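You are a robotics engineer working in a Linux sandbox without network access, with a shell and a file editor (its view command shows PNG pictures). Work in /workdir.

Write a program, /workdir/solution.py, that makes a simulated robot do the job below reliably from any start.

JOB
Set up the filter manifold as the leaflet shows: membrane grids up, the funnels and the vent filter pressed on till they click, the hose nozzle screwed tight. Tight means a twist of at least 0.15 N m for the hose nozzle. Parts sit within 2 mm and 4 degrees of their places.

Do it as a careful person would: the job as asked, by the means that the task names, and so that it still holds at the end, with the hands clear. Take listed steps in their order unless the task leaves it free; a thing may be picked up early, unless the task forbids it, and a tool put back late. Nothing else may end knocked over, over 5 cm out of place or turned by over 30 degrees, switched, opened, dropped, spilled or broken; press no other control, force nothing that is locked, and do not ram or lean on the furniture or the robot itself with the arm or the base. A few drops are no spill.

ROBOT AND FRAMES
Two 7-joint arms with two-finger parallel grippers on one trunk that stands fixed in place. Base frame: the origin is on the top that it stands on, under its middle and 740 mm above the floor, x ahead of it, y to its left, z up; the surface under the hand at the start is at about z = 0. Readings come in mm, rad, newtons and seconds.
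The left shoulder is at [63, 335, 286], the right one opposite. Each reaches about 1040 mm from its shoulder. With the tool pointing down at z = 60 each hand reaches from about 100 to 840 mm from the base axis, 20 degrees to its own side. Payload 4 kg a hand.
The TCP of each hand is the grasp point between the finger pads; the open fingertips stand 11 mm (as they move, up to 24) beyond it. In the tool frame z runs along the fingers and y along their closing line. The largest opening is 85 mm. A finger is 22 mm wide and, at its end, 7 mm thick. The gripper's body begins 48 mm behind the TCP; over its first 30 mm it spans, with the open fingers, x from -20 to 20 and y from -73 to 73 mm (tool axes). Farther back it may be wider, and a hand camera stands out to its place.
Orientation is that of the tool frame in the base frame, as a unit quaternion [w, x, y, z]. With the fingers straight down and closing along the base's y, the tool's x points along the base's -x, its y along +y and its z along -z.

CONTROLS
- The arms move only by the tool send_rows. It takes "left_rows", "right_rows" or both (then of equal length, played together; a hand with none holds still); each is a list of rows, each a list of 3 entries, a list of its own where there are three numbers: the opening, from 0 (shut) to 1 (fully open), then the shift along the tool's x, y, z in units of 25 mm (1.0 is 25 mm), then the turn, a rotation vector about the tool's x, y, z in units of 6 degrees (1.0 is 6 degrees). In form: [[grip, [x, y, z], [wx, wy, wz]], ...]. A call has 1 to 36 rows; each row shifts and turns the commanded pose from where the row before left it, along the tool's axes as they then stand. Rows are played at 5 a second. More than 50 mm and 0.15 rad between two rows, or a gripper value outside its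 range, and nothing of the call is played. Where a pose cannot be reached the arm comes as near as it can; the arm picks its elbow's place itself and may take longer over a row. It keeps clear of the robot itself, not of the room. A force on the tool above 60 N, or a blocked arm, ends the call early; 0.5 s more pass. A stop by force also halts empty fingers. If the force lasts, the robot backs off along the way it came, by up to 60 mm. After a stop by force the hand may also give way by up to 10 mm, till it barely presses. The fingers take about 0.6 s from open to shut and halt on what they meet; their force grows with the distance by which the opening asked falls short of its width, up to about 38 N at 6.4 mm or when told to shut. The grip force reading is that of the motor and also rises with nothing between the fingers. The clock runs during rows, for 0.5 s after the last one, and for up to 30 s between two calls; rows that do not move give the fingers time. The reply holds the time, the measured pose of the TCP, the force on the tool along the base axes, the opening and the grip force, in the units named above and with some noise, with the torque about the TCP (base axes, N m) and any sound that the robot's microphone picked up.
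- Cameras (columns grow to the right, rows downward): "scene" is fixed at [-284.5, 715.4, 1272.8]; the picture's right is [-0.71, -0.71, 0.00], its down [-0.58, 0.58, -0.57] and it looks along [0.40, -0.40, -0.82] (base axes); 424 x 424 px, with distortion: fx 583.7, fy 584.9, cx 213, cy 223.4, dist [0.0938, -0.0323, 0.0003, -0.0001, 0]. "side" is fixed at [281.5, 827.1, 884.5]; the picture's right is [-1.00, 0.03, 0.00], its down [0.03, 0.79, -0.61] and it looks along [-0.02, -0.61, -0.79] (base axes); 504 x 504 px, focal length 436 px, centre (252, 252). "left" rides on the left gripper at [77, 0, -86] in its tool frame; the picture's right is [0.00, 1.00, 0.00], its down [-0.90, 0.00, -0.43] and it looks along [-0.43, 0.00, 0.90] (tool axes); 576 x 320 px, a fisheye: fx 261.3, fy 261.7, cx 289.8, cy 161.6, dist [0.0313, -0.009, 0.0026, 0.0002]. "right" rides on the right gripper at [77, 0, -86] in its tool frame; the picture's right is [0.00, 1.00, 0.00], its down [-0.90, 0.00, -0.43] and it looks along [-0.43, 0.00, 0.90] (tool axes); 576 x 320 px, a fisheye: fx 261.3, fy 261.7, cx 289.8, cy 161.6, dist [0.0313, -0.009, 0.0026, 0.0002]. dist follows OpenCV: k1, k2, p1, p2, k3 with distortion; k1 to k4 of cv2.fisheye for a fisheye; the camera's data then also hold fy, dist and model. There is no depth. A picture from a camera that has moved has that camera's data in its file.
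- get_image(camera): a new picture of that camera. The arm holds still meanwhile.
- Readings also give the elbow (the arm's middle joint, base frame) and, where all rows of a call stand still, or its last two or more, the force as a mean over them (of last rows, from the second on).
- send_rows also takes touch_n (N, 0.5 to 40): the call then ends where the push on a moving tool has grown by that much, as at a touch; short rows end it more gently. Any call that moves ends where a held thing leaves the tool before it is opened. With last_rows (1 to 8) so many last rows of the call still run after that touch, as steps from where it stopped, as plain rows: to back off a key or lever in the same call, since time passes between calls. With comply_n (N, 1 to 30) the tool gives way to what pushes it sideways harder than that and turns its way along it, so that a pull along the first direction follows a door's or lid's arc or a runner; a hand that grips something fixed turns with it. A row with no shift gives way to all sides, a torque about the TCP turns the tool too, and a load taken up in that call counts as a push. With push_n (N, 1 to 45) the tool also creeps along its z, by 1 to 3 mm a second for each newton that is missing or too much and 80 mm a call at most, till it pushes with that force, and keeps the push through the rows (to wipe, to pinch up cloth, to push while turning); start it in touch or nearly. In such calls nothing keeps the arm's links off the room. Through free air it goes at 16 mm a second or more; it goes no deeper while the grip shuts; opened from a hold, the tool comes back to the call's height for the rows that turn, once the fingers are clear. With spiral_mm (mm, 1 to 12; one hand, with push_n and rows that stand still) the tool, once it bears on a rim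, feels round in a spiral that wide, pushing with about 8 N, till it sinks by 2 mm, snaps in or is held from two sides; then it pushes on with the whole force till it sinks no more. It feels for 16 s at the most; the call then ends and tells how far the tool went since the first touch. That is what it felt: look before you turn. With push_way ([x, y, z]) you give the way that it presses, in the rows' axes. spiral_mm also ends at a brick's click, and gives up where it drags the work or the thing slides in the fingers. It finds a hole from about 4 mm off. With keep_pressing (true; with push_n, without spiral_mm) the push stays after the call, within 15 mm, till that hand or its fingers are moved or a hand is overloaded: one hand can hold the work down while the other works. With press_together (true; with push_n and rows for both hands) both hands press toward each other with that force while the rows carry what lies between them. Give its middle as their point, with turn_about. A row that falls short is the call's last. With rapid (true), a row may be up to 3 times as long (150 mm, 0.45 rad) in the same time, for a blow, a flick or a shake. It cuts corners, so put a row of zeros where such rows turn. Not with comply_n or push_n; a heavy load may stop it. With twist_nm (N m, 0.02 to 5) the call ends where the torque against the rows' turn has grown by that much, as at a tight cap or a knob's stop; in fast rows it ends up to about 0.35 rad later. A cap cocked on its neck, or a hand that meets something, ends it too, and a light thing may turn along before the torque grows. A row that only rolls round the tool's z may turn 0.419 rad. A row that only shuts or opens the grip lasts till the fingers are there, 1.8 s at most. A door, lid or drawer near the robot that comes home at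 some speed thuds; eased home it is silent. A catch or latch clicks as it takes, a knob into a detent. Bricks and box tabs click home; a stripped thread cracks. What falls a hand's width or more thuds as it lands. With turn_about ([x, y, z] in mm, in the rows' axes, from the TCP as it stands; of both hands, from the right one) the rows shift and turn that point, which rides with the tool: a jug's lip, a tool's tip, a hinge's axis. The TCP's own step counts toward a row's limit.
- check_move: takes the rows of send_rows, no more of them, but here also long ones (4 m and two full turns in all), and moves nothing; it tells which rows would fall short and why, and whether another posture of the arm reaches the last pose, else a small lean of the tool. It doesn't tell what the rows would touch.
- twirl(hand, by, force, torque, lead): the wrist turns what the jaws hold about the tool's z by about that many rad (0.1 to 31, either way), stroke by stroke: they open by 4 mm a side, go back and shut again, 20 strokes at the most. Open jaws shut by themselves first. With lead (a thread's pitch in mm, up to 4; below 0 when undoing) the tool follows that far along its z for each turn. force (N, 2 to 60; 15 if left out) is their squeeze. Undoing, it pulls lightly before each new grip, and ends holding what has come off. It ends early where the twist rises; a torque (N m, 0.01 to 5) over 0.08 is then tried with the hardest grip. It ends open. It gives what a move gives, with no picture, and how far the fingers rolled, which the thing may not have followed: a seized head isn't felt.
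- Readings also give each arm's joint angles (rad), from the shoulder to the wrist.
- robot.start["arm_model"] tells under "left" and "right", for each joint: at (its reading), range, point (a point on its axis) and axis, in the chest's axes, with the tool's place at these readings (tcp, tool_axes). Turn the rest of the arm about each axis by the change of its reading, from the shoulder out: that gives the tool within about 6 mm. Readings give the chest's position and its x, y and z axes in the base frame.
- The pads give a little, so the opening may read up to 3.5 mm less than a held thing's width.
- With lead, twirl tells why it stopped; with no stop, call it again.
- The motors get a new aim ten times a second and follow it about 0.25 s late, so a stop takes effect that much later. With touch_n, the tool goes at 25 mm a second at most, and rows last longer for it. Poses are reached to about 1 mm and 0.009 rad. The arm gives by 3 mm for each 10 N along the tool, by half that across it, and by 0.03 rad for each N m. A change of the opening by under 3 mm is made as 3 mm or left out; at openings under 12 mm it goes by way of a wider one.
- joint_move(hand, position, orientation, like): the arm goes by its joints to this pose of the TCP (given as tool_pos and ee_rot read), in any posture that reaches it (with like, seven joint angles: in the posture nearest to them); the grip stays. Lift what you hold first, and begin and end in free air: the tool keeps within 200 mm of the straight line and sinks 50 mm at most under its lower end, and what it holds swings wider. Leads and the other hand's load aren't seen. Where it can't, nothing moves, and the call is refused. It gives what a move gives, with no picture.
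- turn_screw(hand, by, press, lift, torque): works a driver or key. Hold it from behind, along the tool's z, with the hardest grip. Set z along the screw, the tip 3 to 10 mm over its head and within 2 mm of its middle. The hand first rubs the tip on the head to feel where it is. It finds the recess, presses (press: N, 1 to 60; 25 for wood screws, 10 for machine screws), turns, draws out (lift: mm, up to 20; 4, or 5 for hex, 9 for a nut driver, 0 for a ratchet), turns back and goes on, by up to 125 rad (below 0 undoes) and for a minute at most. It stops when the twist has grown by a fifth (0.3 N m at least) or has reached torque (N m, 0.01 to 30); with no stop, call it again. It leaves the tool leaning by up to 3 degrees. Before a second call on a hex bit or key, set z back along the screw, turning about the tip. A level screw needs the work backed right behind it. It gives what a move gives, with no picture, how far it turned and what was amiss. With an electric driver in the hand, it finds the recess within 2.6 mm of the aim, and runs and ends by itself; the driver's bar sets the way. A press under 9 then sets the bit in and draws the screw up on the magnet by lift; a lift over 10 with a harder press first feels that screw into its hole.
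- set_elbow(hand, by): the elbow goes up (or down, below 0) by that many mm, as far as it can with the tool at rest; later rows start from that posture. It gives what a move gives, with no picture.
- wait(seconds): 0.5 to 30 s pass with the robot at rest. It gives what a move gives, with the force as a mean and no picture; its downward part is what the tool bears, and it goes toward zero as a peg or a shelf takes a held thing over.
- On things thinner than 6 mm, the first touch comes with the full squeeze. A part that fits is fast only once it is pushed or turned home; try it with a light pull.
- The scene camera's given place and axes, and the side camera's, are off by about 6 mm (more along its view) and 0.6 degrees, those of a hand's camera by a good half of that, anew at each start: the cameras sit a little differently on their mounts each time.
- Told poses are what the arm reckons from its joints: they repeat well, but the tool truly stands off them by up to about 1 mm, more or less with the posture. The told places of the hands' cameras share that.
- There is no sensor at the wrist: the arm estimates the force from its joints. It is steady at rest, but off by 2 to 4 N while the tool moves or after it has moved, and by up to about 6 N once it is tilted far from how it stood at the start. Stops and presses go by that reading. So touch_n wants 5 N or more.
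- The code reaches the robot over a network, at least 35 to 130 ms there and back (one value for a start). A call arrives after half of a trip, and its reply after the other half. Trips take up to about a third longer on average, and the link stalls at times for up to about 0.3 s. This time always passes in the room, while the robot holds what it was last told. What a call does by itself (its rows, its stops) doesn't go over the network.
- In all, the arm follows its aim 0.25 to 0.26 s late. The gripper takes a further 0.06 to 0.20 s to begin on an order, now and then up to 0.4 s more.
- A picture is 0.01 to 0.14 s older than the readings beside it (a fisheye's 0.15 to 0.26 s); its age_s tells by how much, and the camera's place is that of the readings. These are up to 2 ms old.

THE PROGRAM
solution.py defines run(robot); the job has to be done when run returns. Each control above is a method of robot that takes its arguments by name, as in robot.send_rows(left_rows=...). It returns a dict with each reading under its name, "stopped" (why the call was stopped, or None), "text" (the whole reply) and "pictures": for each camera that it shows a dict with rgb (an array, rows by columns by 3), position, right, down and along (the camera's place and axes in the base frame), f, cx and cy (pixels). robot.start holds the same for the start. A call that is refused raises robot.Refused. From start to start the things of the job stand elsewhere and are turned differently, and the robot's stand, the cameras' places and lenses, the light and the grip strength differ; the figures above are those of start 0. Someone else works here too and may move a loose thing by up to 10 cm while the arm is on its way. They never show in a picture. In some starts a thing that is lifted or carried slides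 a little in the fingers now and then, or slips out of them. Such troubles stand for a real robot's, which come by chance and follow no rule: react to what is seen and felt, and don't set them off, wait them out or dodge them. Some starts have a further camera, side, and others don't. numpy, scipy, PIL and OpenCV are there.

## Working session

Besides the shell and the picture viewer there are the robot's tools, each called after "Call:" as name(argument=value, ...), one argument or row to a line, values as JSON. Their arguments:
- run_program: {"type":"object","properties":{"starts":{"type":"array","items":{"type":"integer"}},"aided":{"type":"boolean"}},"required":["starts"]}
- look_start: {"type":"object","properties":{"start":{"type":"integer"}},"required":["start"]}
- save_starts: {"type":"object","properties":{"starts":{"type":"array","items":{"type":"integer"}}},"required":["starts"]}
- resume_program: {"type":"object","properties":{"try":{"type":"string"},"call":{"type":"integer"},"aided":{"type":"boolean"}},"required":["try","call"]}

Start 0 reads:
time_s: 0.0
left_tool_pos: [509.4, 365.2, 305.5]
left_ee_rot: [0.0, 0.0, 1.0, 0.0]
left_force: [0.0, 0.0, 0.0]
left_moment: [0.0, 0.0, 0.0]
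left_grip_width: 85.2
left_gripper_force: 0.0
left_joint angles: [0.515, 0.435, 0.916, 1.459, -0.346, 1.417, -2.731]
left_elbow: [222.2, 246.9, 664.9]
right_tool_pos: [369.9, -68.8, 374.0]
right_ee_rot: [0.0, 0.001, 1.0, 0.0]
right_force: [0.0, 0.0, 0.0]
right_moment: [0.0, 0.0, 0.0]
right_grip_width: 85.2
right_gripper_force: 0.1
right_joint angles: [0.688, 0.22, -0.012, 1.393, 0.003, 1.529, 2.44]
right_elbow: [134.0, -275.9, 696.9]
chest position: [-0.1, -0.1, 285.9]
chest axes: [[1.0, -0.0004, 0.0], [0.0004, 1.0, 0.0], [0.0, 0.0, 1.0]]
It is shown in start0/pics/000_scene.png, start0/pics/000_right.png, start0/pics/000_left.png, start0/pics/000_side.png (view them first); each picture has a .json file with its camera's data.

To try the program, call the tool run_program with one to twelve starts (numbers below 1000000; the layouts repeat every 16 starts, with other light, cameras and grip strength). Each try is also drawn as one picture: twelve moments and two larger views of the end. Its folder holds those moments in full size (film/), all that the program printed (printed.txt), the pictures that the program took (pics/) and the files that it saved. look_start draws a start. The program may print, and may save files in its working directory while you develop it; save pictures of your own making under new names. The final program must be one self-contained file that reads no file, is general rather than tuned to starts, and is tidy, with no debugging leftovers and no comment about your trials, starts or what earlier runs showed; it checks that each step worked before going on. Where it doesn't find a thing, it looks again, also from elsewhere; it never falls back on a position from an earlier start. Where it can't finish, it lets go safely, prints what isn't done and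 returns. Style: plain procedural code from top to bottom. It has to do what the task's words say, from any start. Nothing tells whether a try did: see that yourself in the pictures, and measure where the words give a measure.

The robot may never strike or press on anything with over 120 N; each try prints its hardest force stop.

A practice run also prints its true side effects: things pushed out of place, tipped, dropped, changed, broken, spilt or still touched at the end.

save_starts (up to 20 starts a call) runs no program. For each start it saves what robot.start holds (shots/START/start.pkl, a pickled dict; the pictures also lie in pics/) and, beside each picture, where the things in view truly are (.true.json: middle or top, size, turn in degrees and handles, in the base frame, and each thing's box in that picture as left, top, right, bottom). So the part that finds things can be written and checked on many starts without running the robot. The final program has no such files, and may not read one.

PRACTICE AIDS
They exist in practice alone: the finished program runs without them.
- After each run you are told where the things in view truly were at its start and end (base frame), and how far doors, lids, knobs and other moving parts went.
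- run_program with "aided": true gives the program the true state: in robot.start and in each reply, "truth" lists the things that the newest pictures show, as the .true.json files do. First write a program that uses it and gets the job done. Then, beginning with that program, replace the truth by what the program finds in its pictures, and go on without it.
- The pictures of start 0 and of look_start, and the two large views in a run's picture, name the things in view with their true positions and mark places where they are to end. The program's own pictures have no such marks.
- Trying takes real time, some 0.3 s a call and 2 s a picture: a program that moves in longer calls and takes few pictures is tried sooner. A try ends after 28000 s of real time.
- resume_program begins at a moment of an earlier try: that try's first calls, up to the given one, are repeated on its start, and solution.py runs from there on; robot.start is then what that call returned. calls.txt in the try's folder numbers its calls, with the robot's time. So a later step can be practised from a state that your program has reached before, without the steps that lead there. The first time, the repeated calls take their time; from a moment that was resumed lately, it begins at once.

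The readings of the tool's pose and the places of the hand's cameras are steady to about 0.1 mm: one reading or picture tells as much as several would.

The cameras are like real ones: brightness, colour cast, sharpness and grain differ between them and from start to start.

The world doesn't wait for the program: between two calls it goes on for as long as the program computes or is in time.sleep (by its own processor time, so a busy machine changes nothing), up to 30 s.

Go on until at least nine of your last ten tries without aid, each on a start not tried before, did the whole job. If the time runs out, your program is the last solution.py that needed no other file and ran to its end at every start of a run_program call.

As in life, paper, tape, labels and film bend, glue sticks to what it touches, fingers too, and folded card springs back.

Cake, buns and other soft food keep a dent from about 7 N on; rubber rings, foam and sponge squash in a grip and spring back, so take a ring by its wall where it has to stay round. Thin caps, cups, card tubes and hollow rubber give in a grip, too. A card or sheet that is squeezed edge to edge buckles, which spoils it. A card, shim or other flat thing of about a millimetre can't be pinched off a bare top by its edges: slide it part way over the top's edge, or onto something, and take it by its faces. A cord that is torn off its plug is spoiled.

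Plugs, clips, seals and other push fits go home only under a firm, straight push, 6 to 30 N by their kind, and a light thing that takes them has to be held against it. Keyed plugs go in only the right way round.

```bash
cd /workdir; ls -laR . | head -60; cat start0/pics/*.json; nproc; free -g; python3 -V; python3 -c "import cv2, scipy, numpy; print(cv2.__version__, scipy.__version__, numpy.__version__)"
```

```text
.:
total 16
drwxr-xr-x  4 agent agent 4096 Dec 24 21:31 .
drwxr-xr-x 22 root  root  4096 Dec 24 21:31 ..
drwxr-xr-x  2 agent agent 4096 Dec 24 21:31 pics
drwxr-xr-x  3 agent agent 4096 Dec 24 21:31 start0

./pics:
total 8
drwxr-xr-x 2 agent agent 4096 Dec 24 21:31 .
drwxr-xr-x 4 agent agent 4096 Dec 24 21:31 ..

./start0:
total 12
drwxr-xr-x 3 agent agent 4096 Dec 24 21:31 .
drwxr-xr-x 4 agent agent 4096 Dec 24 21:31 ..
drwxr-xr-x 2 agent agent 4096 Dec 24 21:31 pics

./start0/pics:
total 1120
drwxr-xr-x 2 agent agent   4096 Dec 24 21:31 .
drwxr-xr-x 3 agent agent   4096 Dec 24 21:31 ..
-rw-r--r-- 1 agent agent    266 Jan  1  1970 000_left.json
-rw-r--r-- 1 agent agent 273273 Jan  1  1970 000_left.png
-rw-r--r-- 1 agent agent    267 Jan  1  1970 000_right.json
-rw-r--r-- 1 agent agent 243663 Jan  1  1970 000_right.png
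-rw-r--r-- 1 agent agent    277 Jan  1  1970 000_scene.json
-rw-r--r-- 1 agent agent 263028 Jan  1  1970 000_scene.png
-rw-r--r-- 1 agent agent    194 Jan  1  1970 000_side.json
-rw-r--r-- 1 agent agent 335672 Jan  1  1970 000_side.png
{"position": [431.7, 364.8, 391.9], "right": [-0.0005, 1.0, 0.0019], "down": [0.902, -0.0003, 0.4318], "along": [0.4318, 0.0019, -0.902], "f": 261.3, "cx": 289.8, "cy": 161.6, "fy": 261.7, "dist": [0.0313, -0.009, 0.0026, 0.0002], "model": "fisheye", "age_s": 0.194}{"position": [293.2, -68.3, 460.4], "right": [0.0004, 1.0, 0.0017], "down": [0.9019, -0.0011, 0.4318], "along": [0.4318, 0.0013, -0.9019], "f": 261.3, "cx": 289.8, "cy": 161.6, "fy": 261.7, "dist": [0.0313, -0.009, 0.0026, 0.0002], "model": "fisheye", "age_s": 0.214}{"position": [-284.5, 715.4, 1272.8], "right": [-0.7081, -0.7061, 0.0], "down": [-0.5795, 0.5812, -0.5713], "along": [0.4034, -0.4045, -0.8207], "f": 583.7, "cx": 213.0, "cy": 223.4, "fy": 584.9, "dist": [0.0938, -0.0323, 0.0003, -0.0001, 0], "model": "radial", "age_s": 0.068}{"position": [281.5, 827.1, 884.5], "right": [-0.9994, 0.0334, 0.0], "down": [0.0264, 0.789, -0.6139], "along": [-0.0205, -0.6135, -0.7894], "f": 436.5, "cx": 252.0, "cy": 252.0, "age_s": 0.081}2
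               total        used        free      shared  buff/cache   available
Mem:               3           0           3           0           0           3
Swap:              0           0           0
Python 3.13.15
4.12.0 1.16.1 2.3.5
```

View /workdir/start0/pics/000_scene.png

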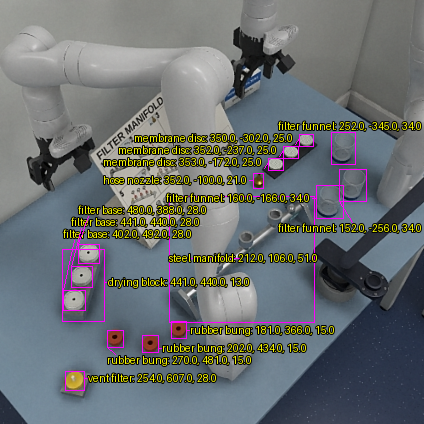

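View /workdir/start0/pics/000_side.png

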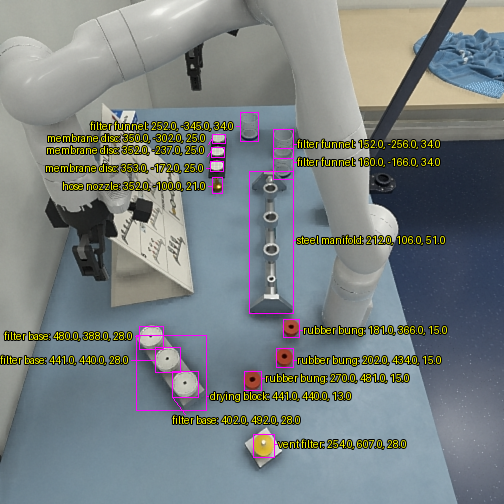

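View /workdir/start0/pics/000_left.png

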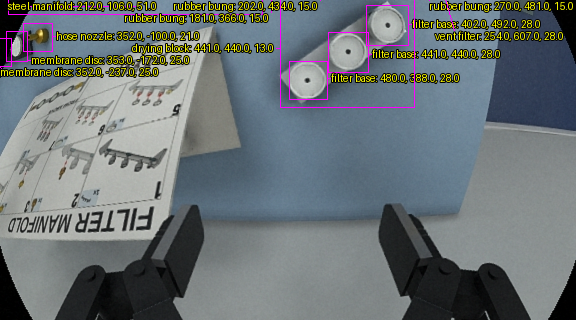

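View /workdir/start0/pics/000_right.png

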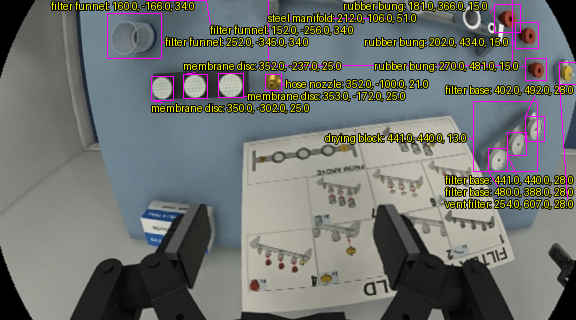

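Call:
save_starts(
  starts=[0,1,2,3,4,5,6,7,8,9,10,11,12,13,14,15],
)

```text
shots/0: start.pkl, pics/000_scene.true.json, pics/000_right.true.json, pics/000_left.true.json, pics/000_side.true.json
shots/1: start.pkl, pics/000_scene.true.json, pics/000_right.true.json, pics/000_left.true.json, pics/000_side.true.json
shots/2: start.pkl, pics/000_scene.true.json, pics/000_right.true.json, pics/000_left.true.json, pics/000_side.true.json
shots/3: start.pkl, pics/000_scene.true.json, pics/000_right.true.json, pics/000_left.true.json, pics/000_side.true.json
shots/4: start.pkl, pics/000_scene.true.json, pics/000_right.true.json, pics/000_left.true.json, pics/000_side.true.json
shots/5: start.pkl, pics/000_scene.true.json, pics/000_right.true.json, pics/000_left.true.json, pics/000_side.true.json
shots/6: start.pkl, pics/000_scene.true.json, pics/000_right.true.json, pics/000_left.true.json, pics/000_side.true.json
shots/7: start.pkl, pics/000_scene.true.json, pics/000_right.true.json, pics/000_left.true.json, pics/000_side.true.json
shots/8: start.pkl, pics/000_scene.true.json, pics/000_right.true.json, pics/000_left.true.json, pics/000_side.true.json
shots/9: start.pkl, pics/000_scene.true.json, pics/000_right.true.json, pics/000_left.true.json, pics/000_side.true.json
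shots/10: start.pkl, pics/000_scene.true.json, pics/000_right.true.json, pics/000_left.true.json, pics/000_side.true.json
shots/11: start.pkl, pics/000_scene.true.json, pics/000_right.true.json, pics/000_left.true.json, pics/000_side.true.json
shots/12: start.pkl, pics/000_scene.true.json, pics/000_right.true.json, pics/000_left.true.json, pics/000_side.true.json
shots/13: start.pkl, pics/000_scene.true.json, pics/000_right.true.json, pics/000_left.true.json, pics/000_side.true.json
shots/14: start.pkl, pics/000_scene.true.json, pics/000_right.true.json, pics/000_left.true.json, pics/000_side.true.json
shots/15: start.pkl, pics/000_scene.true.json, pics/000_right.true.json, pics/000_left.true.json, pics/000_side.true.json
```

```bash
cd /workdir; ls shots/0/pics; python3 -c "
import json,pickle
for c in ['side','scene','right']:
    print(c)
    d=json.load(open(f'shots/0/pics/000_{c}.true.json'))
    if isinstance(d,dict):
        for k,v in d.items():
            if isinstance(v,list):
                for x in v: print(k,x)
            else: print(k,v)
    else:
        for x in d: print(x)
s=pickle.load(open('shots/0/start.pkl','rb'))
for k,v in s.items():
    if k=='pictures':
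        for c,p in v.items(): print(c,{a:(b if a!='rgb' else b.shape) for a,b in p.items()})
    else: print(k,v)
"
```

```text
000_left.json
000_left.png
000_left.true.json
000_right.json
000_right.png
000_right.true.json
000_scene.json
000_scene.png
000_scene.true.json
000_side.json
000_side.png
000_side.true.json
side
time_s 0.0
things {'name': 'steel manifold', 'centre': [212.0, 106.0, 51.0], 'size': [416.0, 100.0, 102.0], 'yaw': -93.0, 'tilt': 0, 'foot_top_z': [0.0, 102.0], 'box': [249, 171, 293, 313]}
things {'name': 'rubber bung', 'centre': [181.0, 366.0, 15.0], 'size': [35.0, 33.0, 30.0], 'yaw': -91.0, 'tilt': 0, 'foot_top_z': [0.0, 30.0], 'box': [283, 319, 299, 337]}
things {'name': 'rubber bung', 'centre': [202.0, 434.0, 15.0], 'size': [35.0, 33.0, 30.0], 'yaw': -68.0, 'tilt': 0, 'foot_top_z': [0.0, 30.0], 'box': [276, 348, 293, 367]}
things {'name': 'rubber bung', 'centre': [270.0, 481.0, 15.0], 'size': [35.0, 33.0, 30.0], 'yaw': -84.0, 'tilt': 0, 'foot_top_z': [0.0, 30.0], 'box': [244, 371, 261, 390]}
things {'name': 'filter base', 'centre': [402.0, 492.0, 28.0], 'size': [48.0, 48.0, 46.0], 'yaw': -53.0, 'tilt': 0, 'foot_top_z': [5.0, 51.0], 'box': [172, 371, 198, 397]}
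things {'name': 'filter base', 'centre': [441.0, 440.0, 28.0], 'size': [48.0, 48.0, 46.0], 'yaw': -53.0, 'tilt': 0, 'foot_top_z': [5.0, 51.0], 'box': [155, 347, 180, 372]}
things {'name': 'filter base', 'centre': [480.0, 388.0, 28.0], 'size': [48.0, 48.0, 46.0], 'yaw': -53.0, 'tilt': 0, 'foot_top_z': [5.0, 51.0], 'box': [139, 326, 163, 349]}
things {'name': 'membrane disc', 'centre': [353.0, -172.0, 25.0], 'size': [40.0, 40.0, 6.0], 'yaw': -91.0, 'tilt': 0, 'foot_top_z': [22.0, 28.0], 'box': [210, 161, 223, 171]}
things {'name': 'membrane disc', 'centre': [352.0, -237.0, 25.0], 'size': [40.0, 40.0, 6.0], 'yaw': -91.0, 'tilt': 0, 'foot_top_z': [22.0, 28.0], 'box': [211, 147, 224, 157]}
things {'name': 'membrane disc', 'centre': [350.0, -302.0, 25.0], 'size': [40.0, 40.0, 6.0], 'yaw': -91.0, 'tilt': 0, 'foot_top_z': [22.0, 28.0], 'box': [212, 134, 225, 143]}
things {'name': 'filter funnel', 'centre': [160.0, -166.0, 34.0], 'size': [57.0, 57.0, 68.0], 'yaw': -100.0, 'tilt': 0, 'foot_top_z': [0.0, 68.0], 'box': [273, 148, 293, 179]}
things {'name': 'filter funnel', 'centre': [152.0, -256.0, 34.0], 'size': [57.0, 57.0, 68.0], 'yaw': -108.0, 'tilt': 0, 'foot_top_z': [0.0, 68.0], 'box': [273, 129, 293, 158]}
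things {'name': 'filter funnel', 'centre': [252.0, -345.0, 34.0], 'size': [57.0, 57.0, 68.0], 'yaw': -59.0, 'tilt': 0, 'foot_top_z': [0.0, 68.0], 'box': [240, 112, 258, 141]}
things {'name': 'vent filter', 'centre': [254.0, 607.0, 28.0], 'size': [38.0, 38.0, 45.0], 'yaw': -58.0, 'tilt': 0, 'foot_top_z': [5.0, 50.0], 'box': [253, 434, 274, 457]}
things {'name': 'hose nozzle', 'centre': [352.0, -100.0, 21.0], 'size': [28.0, 28.0, 42.0], 'yaw': -120.0, 'tilt': 0, 'foot_top_z': [0.0, 42.0], 'box': [212, 177, 222, 193]}
things {'name': 'drying block', 'centre': [441.0, 440.0, 13.0], 'size': [185.0, 50.0, 26.0], 'yaw': -53.0, 'tilt': 0, 'foot_top_z': [0.0, 26.0], 'box': [136, 335, 206, 410]}
scene
time_s 0.0
things {'name': 'steel manifold', 'centre': [212.0, 106.0, 51.0], 'size': [416.0, 100.0, 102.0], 'yaw': -93.0, 'tilt': 0, 'foot_top_z': [0.0, 102.0], 'box': [169, 196, 314, 322]}
things {'name': 'rubber bung', 'centre': [181.0, 366.0, 15.0], 'size': [35.0, 33.0, 30.0], 'yaw': -91.0, 'tilt': 0, 'foot_top_z': [0.0, 30.0], 'box': [171, 321, 186, 338]}
things {'name': 'rubber bung', 'centre': [202.0, 434.0, 15.0], 'size': [35.0, 33.0, 30.0], 'yaw': -68.0, 'tilt': 0, 'foot_top_z': [0.0, 30.0], 'box': [142, 335, 158, 352]}
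things {'name': 'rubber bung', 'centre': [270.0, 481.0, 15.0], 'size': [35.0, 33.0, 30.0], 'yaw': -84.0, 'tilt': 0, 'foot_top_z': [0.0, 30.0], 'box': [107, 330, 123, 347]}
things {'name': 'filter base', 'centre': [402.0, 492.0, 28.0], 'size': [48.0, 48.0, 46.0], 'yaw': -53.0, 'tilt': 0, 'foot_top_z': [5.0, 51.0], 'box': [63, 290, 85, 310]}
things {'name': 'filter base', 'centre': [441.0, 440.0, 28.0], 'size': [48.0, 48.0, 46.0], 'yaw': -53.0, 'tilt': 0, 'foot_top_z': [5.0, 51.0], 'box': [71, 266, 92, 287]}
things {'name': 'filter base', 'centre': [480.0, 388.0, 28.0], 'size': [48.0, 48.0, 46.0], 'yaw': -53.0, 'tilt': 0, 'foot_top_z': [5.0, 51.0], 'box': [78, 244, 99, 263]}
things {'name': 'membrane disc', 'centre': [353.0, -172.0, 25.0], 'size': [40.0, 40.0, 6.0], 'yaw': -91.0, 'tilt': 0, 'foot_top_z': [22.0, 28.0], 'box': [268, 158, 283, 170]}
things {'name': 'membrane disc', 'centre': [352.0, -237.0, 25.0], 'size': [40.0, 40.0, 6.0], 'yaw': -91.0, 'tilt': 0, 'foot_top_z': [22.0, 28.0], 'box': [283, 146, 298, 158]}
things {'name': 'membrane disc', 'centre': [350.0, -302.0, 25.0], 'size': [40.0, 40.0, 6.0], 'yaw': -91.0, 'tilt': 0, 'foot_top_z': [22.0, 28.0], 'box': [299, 134, 313, 146]}
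things {'name': 'filter funnel', 'centre': [160.0, -166.0, 34.0], 'size': [57.0, 57.0, 68.0], 'yaw': -100.0, 'tilt': 0, 'foot_top_z': [0.0, 68.0], 'box': [316, 185, 343, 218]}
things {'name': 'filter funnel', 'centre': [152.0, -256.0, 34.0], 'size': [57.0, 57.0, 68.0], 'yaw': -108.0, 'tilt': 0, 'foot_top_z': [0.0, 68.0], 'box': [339, 169, 366, 201]}
things {'name': 'filter funnel', 'centre': [252.0, -345.0, 34.0], 'size': [57.0, 57.0, 68.0], 'yaw': -59.0, 'tilt': 0, 'foot_top_z': [0.0, 68.0], 'box': [331, 132, 355, 164]}
things {'name': 'vent filter', 'centre': [254.0, 607.0, 28.0], 'size': [38.0, 38.0, 45.0], 'yaw': -58.0, 'tilt': 0, 'foot_top_z': [5.0, 50.0], 'box': [65, 371, 84, 390]}
things {'name': 'hose nozzle', 'centre': [352.0, -100.0, 21.0], 'size': [28.0, 28.0, 42.0], 'yaw': -120.0, 'tilt': 0, 'foot_top_z': [0.0, 42.0], 'box': [253, 173, 263, 188]}
things {'name': 'drying block', 'centre': [441.0, 440.0, 13.0], 'size': [185.0, 50.0, 26.0], 'yaw': -53.0, 'tilt': 0, 'foot_top_z': [0.0, 26.0], 'box': [62, 249, 104, 321]}
right
time_s 0.0
things {'name': 'steel manifold', 'centre': [212.0, 106.0, 51.0], 'size': [416.0, 100.0, 102.0], 'yaw': -93.0, 'tilt': 0, 'foot_top_z': [0.0, 102.0], 'box': [268, -32, 512, 65]}
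things {'name': 'rubber bung', 'centre': [181.0, 366.0, 15.0], 'size': [35.0, 33.0, 30.0], 'yaw': -91.0, 'tilt': 0, 'foot_top_z': [0.0, 30.0], 'box': [494, 4, 520, 32]}
things {'name': 'rubber bung', 'centre': [202.0, 434.0, 15.0], 'size': [35.0, 33.0, 30.0], 'yaw': -68.0, 'tilt': 0, 'foot_top_z': [0.0, 30.0], 'box': [515, 22, 538, 48]}
things {'name': 'rubber bung', 'centre': [270.0, 481.0, 15.0], 'size': [35.0, 33.0, 30.0], 'yaw': -84.0, 'tilt': 0, 'foot_top_z': [0.0, 30.0], 'box': [525, 58, 546, 80]}
things {'name': 'filter base', 'centre': [402.0, 492.0, 28.0], 'size': [48.0, 48.0, 46.0], 'yaw': -53.0, 'tilt': 0, 'foot_top_z': [5.0, 51.0], 'box': [525, 116, 544, 141]}
things {'name': 'filter base', 'centre': [441.0, 440.0, 28.0], 'size': [48.0, 48.0, 46.0], 'yaw': -53.0, 'tilt': 0, 'foot_top_z': [5.0, 51.0], 'box': [507, 132, 526, 155]}
things {'name': 'filter base', 'centre': [480.0, 388.0, 28.0], 'size': [48.0, 48.0, 46.0], 'yaw': -53.0, 'tilt': 0, 'foot_top_z': [5.0, 51.0], 'box': [488, 148, 507, 171]}
things {'name': 'membrane disc', 'centre': [353.0, -172.0, 25.0], 'size': [40.0, 40.0, 6.0], 'yaw': -91.0, 'tilt': 0, 'foot_top_z': [22.0, 28.0], 'box': [218, 73, 243, 97]}
things {'name': 'membrane disc', 'centre': [352.0, -237.0, 25.0], 'size': [40.0, 40.0, 6.0], 'yaw': -91.0, 'tilt': 0, 'foot_top_z': [22.0, 28.0], 'box': [183, 74, 207, 98]}
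things {'name': 'membrane disc', 'centre': [350.0, -302.0, 25.0], 'size': [40.0, 40.0, 6.0], 'yaw': -91.0, 'tilt': 0, 'foot_top_z': [22.0, 28.0], 'box': [151, 76, 173, 100]}
things {'name': 'filter funnel', 'centre': [160.0, -166.0, 34.0], 'size': [57.0, 57.0, 68.0], 'yaw': -100.0, 'tilt': 0, 'foot_top_z': [0.0, 68.0], 'box': [201, -54, 253, -5]}
things {'name': 'filter funnel', 'centre': [152.0, -256.0, 34.0], 'size': [57.0, 57.0, 68.0], 'yaw': -108.0, 'tilt': 0, 'foot_top_z': [0.0, 68.0], 'box': [146, -54, 206, 0]}
things {'name': 'filter funnel', 'centre': [252.0, -345.0, 34.0], 'size': [57.0, 57.0, 68.0], 'yaw': -59.0, 'tilt': 0, 'foot_top_z': [0.0, 68.0], 'box': [107, 13, 161, 58]}
things {'name': 'vent filter', 'centre': [254.0, 607.0, 28.0], 'size': [38.0, 38.0, 45.0], 'yaw': -58.0, 'tilt': 0, 'foot_top_z': [5.0, 50.0], 'box': [559, 62, 576, 84]}
things {'name': 'hose nozzle', 'centre': [352.0, -100.0, 21.0], 'size': [28.0, 28.0, 42.0], 'yaw': -120.0, 'tilt': 0, 'foot_top_z': [0.0, 42.0], 'box': [265, 74, 281, 90]}
things {'name': 'drying block', 'centre': [441.0, 440.0, 13.0], 'size': [185.0, 50.0, 26.0], 'yaw': -53.0, 'tilt': 0, 'foot_top_z': [0.0, 26.0], 'box': [473, 101, 537, 171]}
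stopped None
text time_s: 0.0
left_tool_pos: [509.4, 365.2, 305.5]
left_ee_rot: [0.0, 0.0, 1.0, 0.0]
left_force: [0.0, 0.0, 0.0]
left_moment: [0.0, 0.0, 0.0]
left_grip_width: 85.2
left_gripper_force: 0.0
left_joint angles: [0.515, 0.435, 0.916, 1.459, -0.346, 1.417, -2.731]
left_elbow: [222.2, 246.9, 664.9]
right_tool_pos: [369.9, -68.8, 374.0]
right_ee_rot: [0.0, 0.001, 1.0, 0.0]
right_force: [0.0, 0.0, 0.0]
right_moment: [0.0, 0.0, 0.0]
right_grip_width: 85.2
right_gripper_force: 0.1
right_joint angles: [0.688, 0.22, -0.012, 1.393, 0.003, 1.529, 2.44]
right_elbow: [134.0, -275.9, 696.9]
chest position: [-0.1, -0.1, 285.9]
chest axes: [[1.0, -0.0004, 0.0], [0.0004, 1.0, 0.0], [0.0, 0.0, 1.0]]
time_s 0.0
left_tool_pos [509.4, 365.2, 305.5]
left_ee_rot [0.0, 0.0, 1.0, 0.0]
left_force [0.0, 0.0, 0.0]
left_moment [0.0, 0.0, 0.0]
left_grip_width 85.2
left_gripper_force 0.0
left_joint angles [0.515, 0.435, 0.916, 1.459, -0.346, 1.417, -2.731]
left_elbow [222.2, 246.9, 664.9]
right_tool_pos [369.9, -68.8, 374.0]
right_ee_rot [0.0, 0.001, 1.0, 0.0]
right_force [0.0, 0.0, 0.0]
right_moment [0.0, 0.0, 0.0]
right_grip_width 85.2
right_gripper_force 0.1
right_joint angles [0.688, 0.22, -0.012, 1.393, 0.003, 1.529, 2.44]
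right_elbow [134.0, -275.9, 696.9]
chest position [-0.1, -0.1, 285.9]
chest axes [[1.0, -0.0004, 0.0], [0.0004, 1.0, 0.0], [0.0, 0.0, 1.0]]
scene {'position': array([-284.5,  715.4, 1272.8]), 'right': array([-0.7081, -0.7061,  0.    ]), 'down': array([-0.5795,  0.5812, -0.5713]), 'along': array([ 0.4034, -0.4045, -0.8207]), 'f': 583.7, 'cx': 213.0, 'cy': 223.4, 'fy': 584.9, 'dist': array([ 0.0938, -0.0323,  0.0003, -0.0001,  0.    ]), 'model': 'radial', 'age_s': 0.068, 'rgb': (424, 424, 3)}
right {'position': array([293.2, -68.3, 460.4]), 'right': array([4.0e-04, 1.0e+00, 1.7e-03]), 'down': array([ 0.9019, -0.0011,  0.4318]), 'along': array([ 0.4318,  0.0013, -0.9019]), 'f': 261.3, 'cx': 289.8, 'cy': 161.6, 'fy': 261.7, 'dist': array([ 0.0313, -0.009 ,  0.0026,  0.0002]), 'model': 'fisheye', 'age_s': 0.214, 'rgb': (320, 576, 3)}
left {'position': array([431.7, 364.8, 391.9]), 'right': array([-5.0e-04,  1.0e+00,  1.9e-03]), 'down': array([ 9.020e-01, -3.000e-04,  4.318e-01]), 'along': array([ 0.4318,  0.0019, -0.902 ]), 'f': 261.3, 'cx': 289.8, 'cy': 161.6, 'fy': 261.7, 'dist': array([ 0.0313, -0.009 ,  0.0026,  0.0002]), 'model': 'fisheye', 'age_s': 0.194, 'rgb': (320, 576, 3)}
side {'position': array([281.5, 827.1, 884.5]), 'right': array([-0.9994,  0.0334,  0.    ]), 'down': array([ 0.0264,  0.789 , -0.6139]), 'along': array([-0.0205, -0.6135, -0.7894]), 'f': 436.5, 'cx': 252.0, 'cy': 252.0, 'age_s': 0.081, 'rgb': (504, 504, 3)}
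arm_model {'left': {'at': [0.514, 0.43511, 0.917, 1.45857, -0.3454, 1.41668, -2.73092], 'range': [[-3.05433, 3.05433], [-2.19911, 2.19911], [-3.05433, 3.05433], [0.03491, 2.53073], [-3.05433, 3.05433], [-2.04204, 2.04204], [-3.05433, 3.05433]], 'point': [[60.0, 330.0, -128.3], [62.6, 334.7, 0.0], [143.0, 296.6, 190.8], [222.3, 247.4, 379.5], [413.3, 323.9, 345.4], [509.3, 365.5, 329.2], [509.5, 365.4, 161.7]], 'axis': [[0.0, 0.0, -1.0], [0.4917, 0.8708, 0.0], [0.3671, -0.2073, 0.9068], [-0.3278, 0.8835, 0.3346], [0.9062, 0.3942, -0.1531], [-0.3989, 0.917, 0.0001], [0.0003, 0.0003, -1.0]], 'slides': [False, False, False, False, False, False, False], 'tcp': [509.5, 365.4, 19.7], 'tool_axes': [[-1.0, 0.0003, -0.0003], [0.0003, 1.0, 0.0003], [0.0003, 0.0003, -1.0]]}, 'right': {'at': [0.68696, 0.21921, -0.01309, 1.39312, 0.00297, 1.52891, 2.44067], 'range': [[-3.05433, 3.05433], [-2.19911, 2.19911], [-3.05433, 3.05433], [0.03491, 2.53073], [-3.05433, 3.05433], [-2.04204, 2.04204], [-3.05433, 3.05433]], 'point': [[60.0, -330.0, -128.3], [63.4, -334.2, 0.0], [102.8, -310.1, 205.4], [134.1, -276.2, 410.7], [289.3, -137.2, 402.1], [370.1, -68.9, 397.7], [370.1, -68.7, 230.3]], 'axis': [[0.0, 0.0, 1.0], [-0.6342, 0.7732, 0.0], [-0.1681, -0.1379, -0.9761], [-0.644, 0.765, 0.0028], [-0.7643, -0.6435, 0.0415], [-0.6441, 0.765, -0.0001], [-0.0003, -0.0002, 1.0]], 'slides': [False, False, False, False, False, False, False], 'tcp': [370.1, -68.7, 88.2], 'tool_axes': [[-1.0, 0.0011, -0.0003], [0.0011, 1.0, 0.0002], [0.0003, 0.0002, -1.0]]}}
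```

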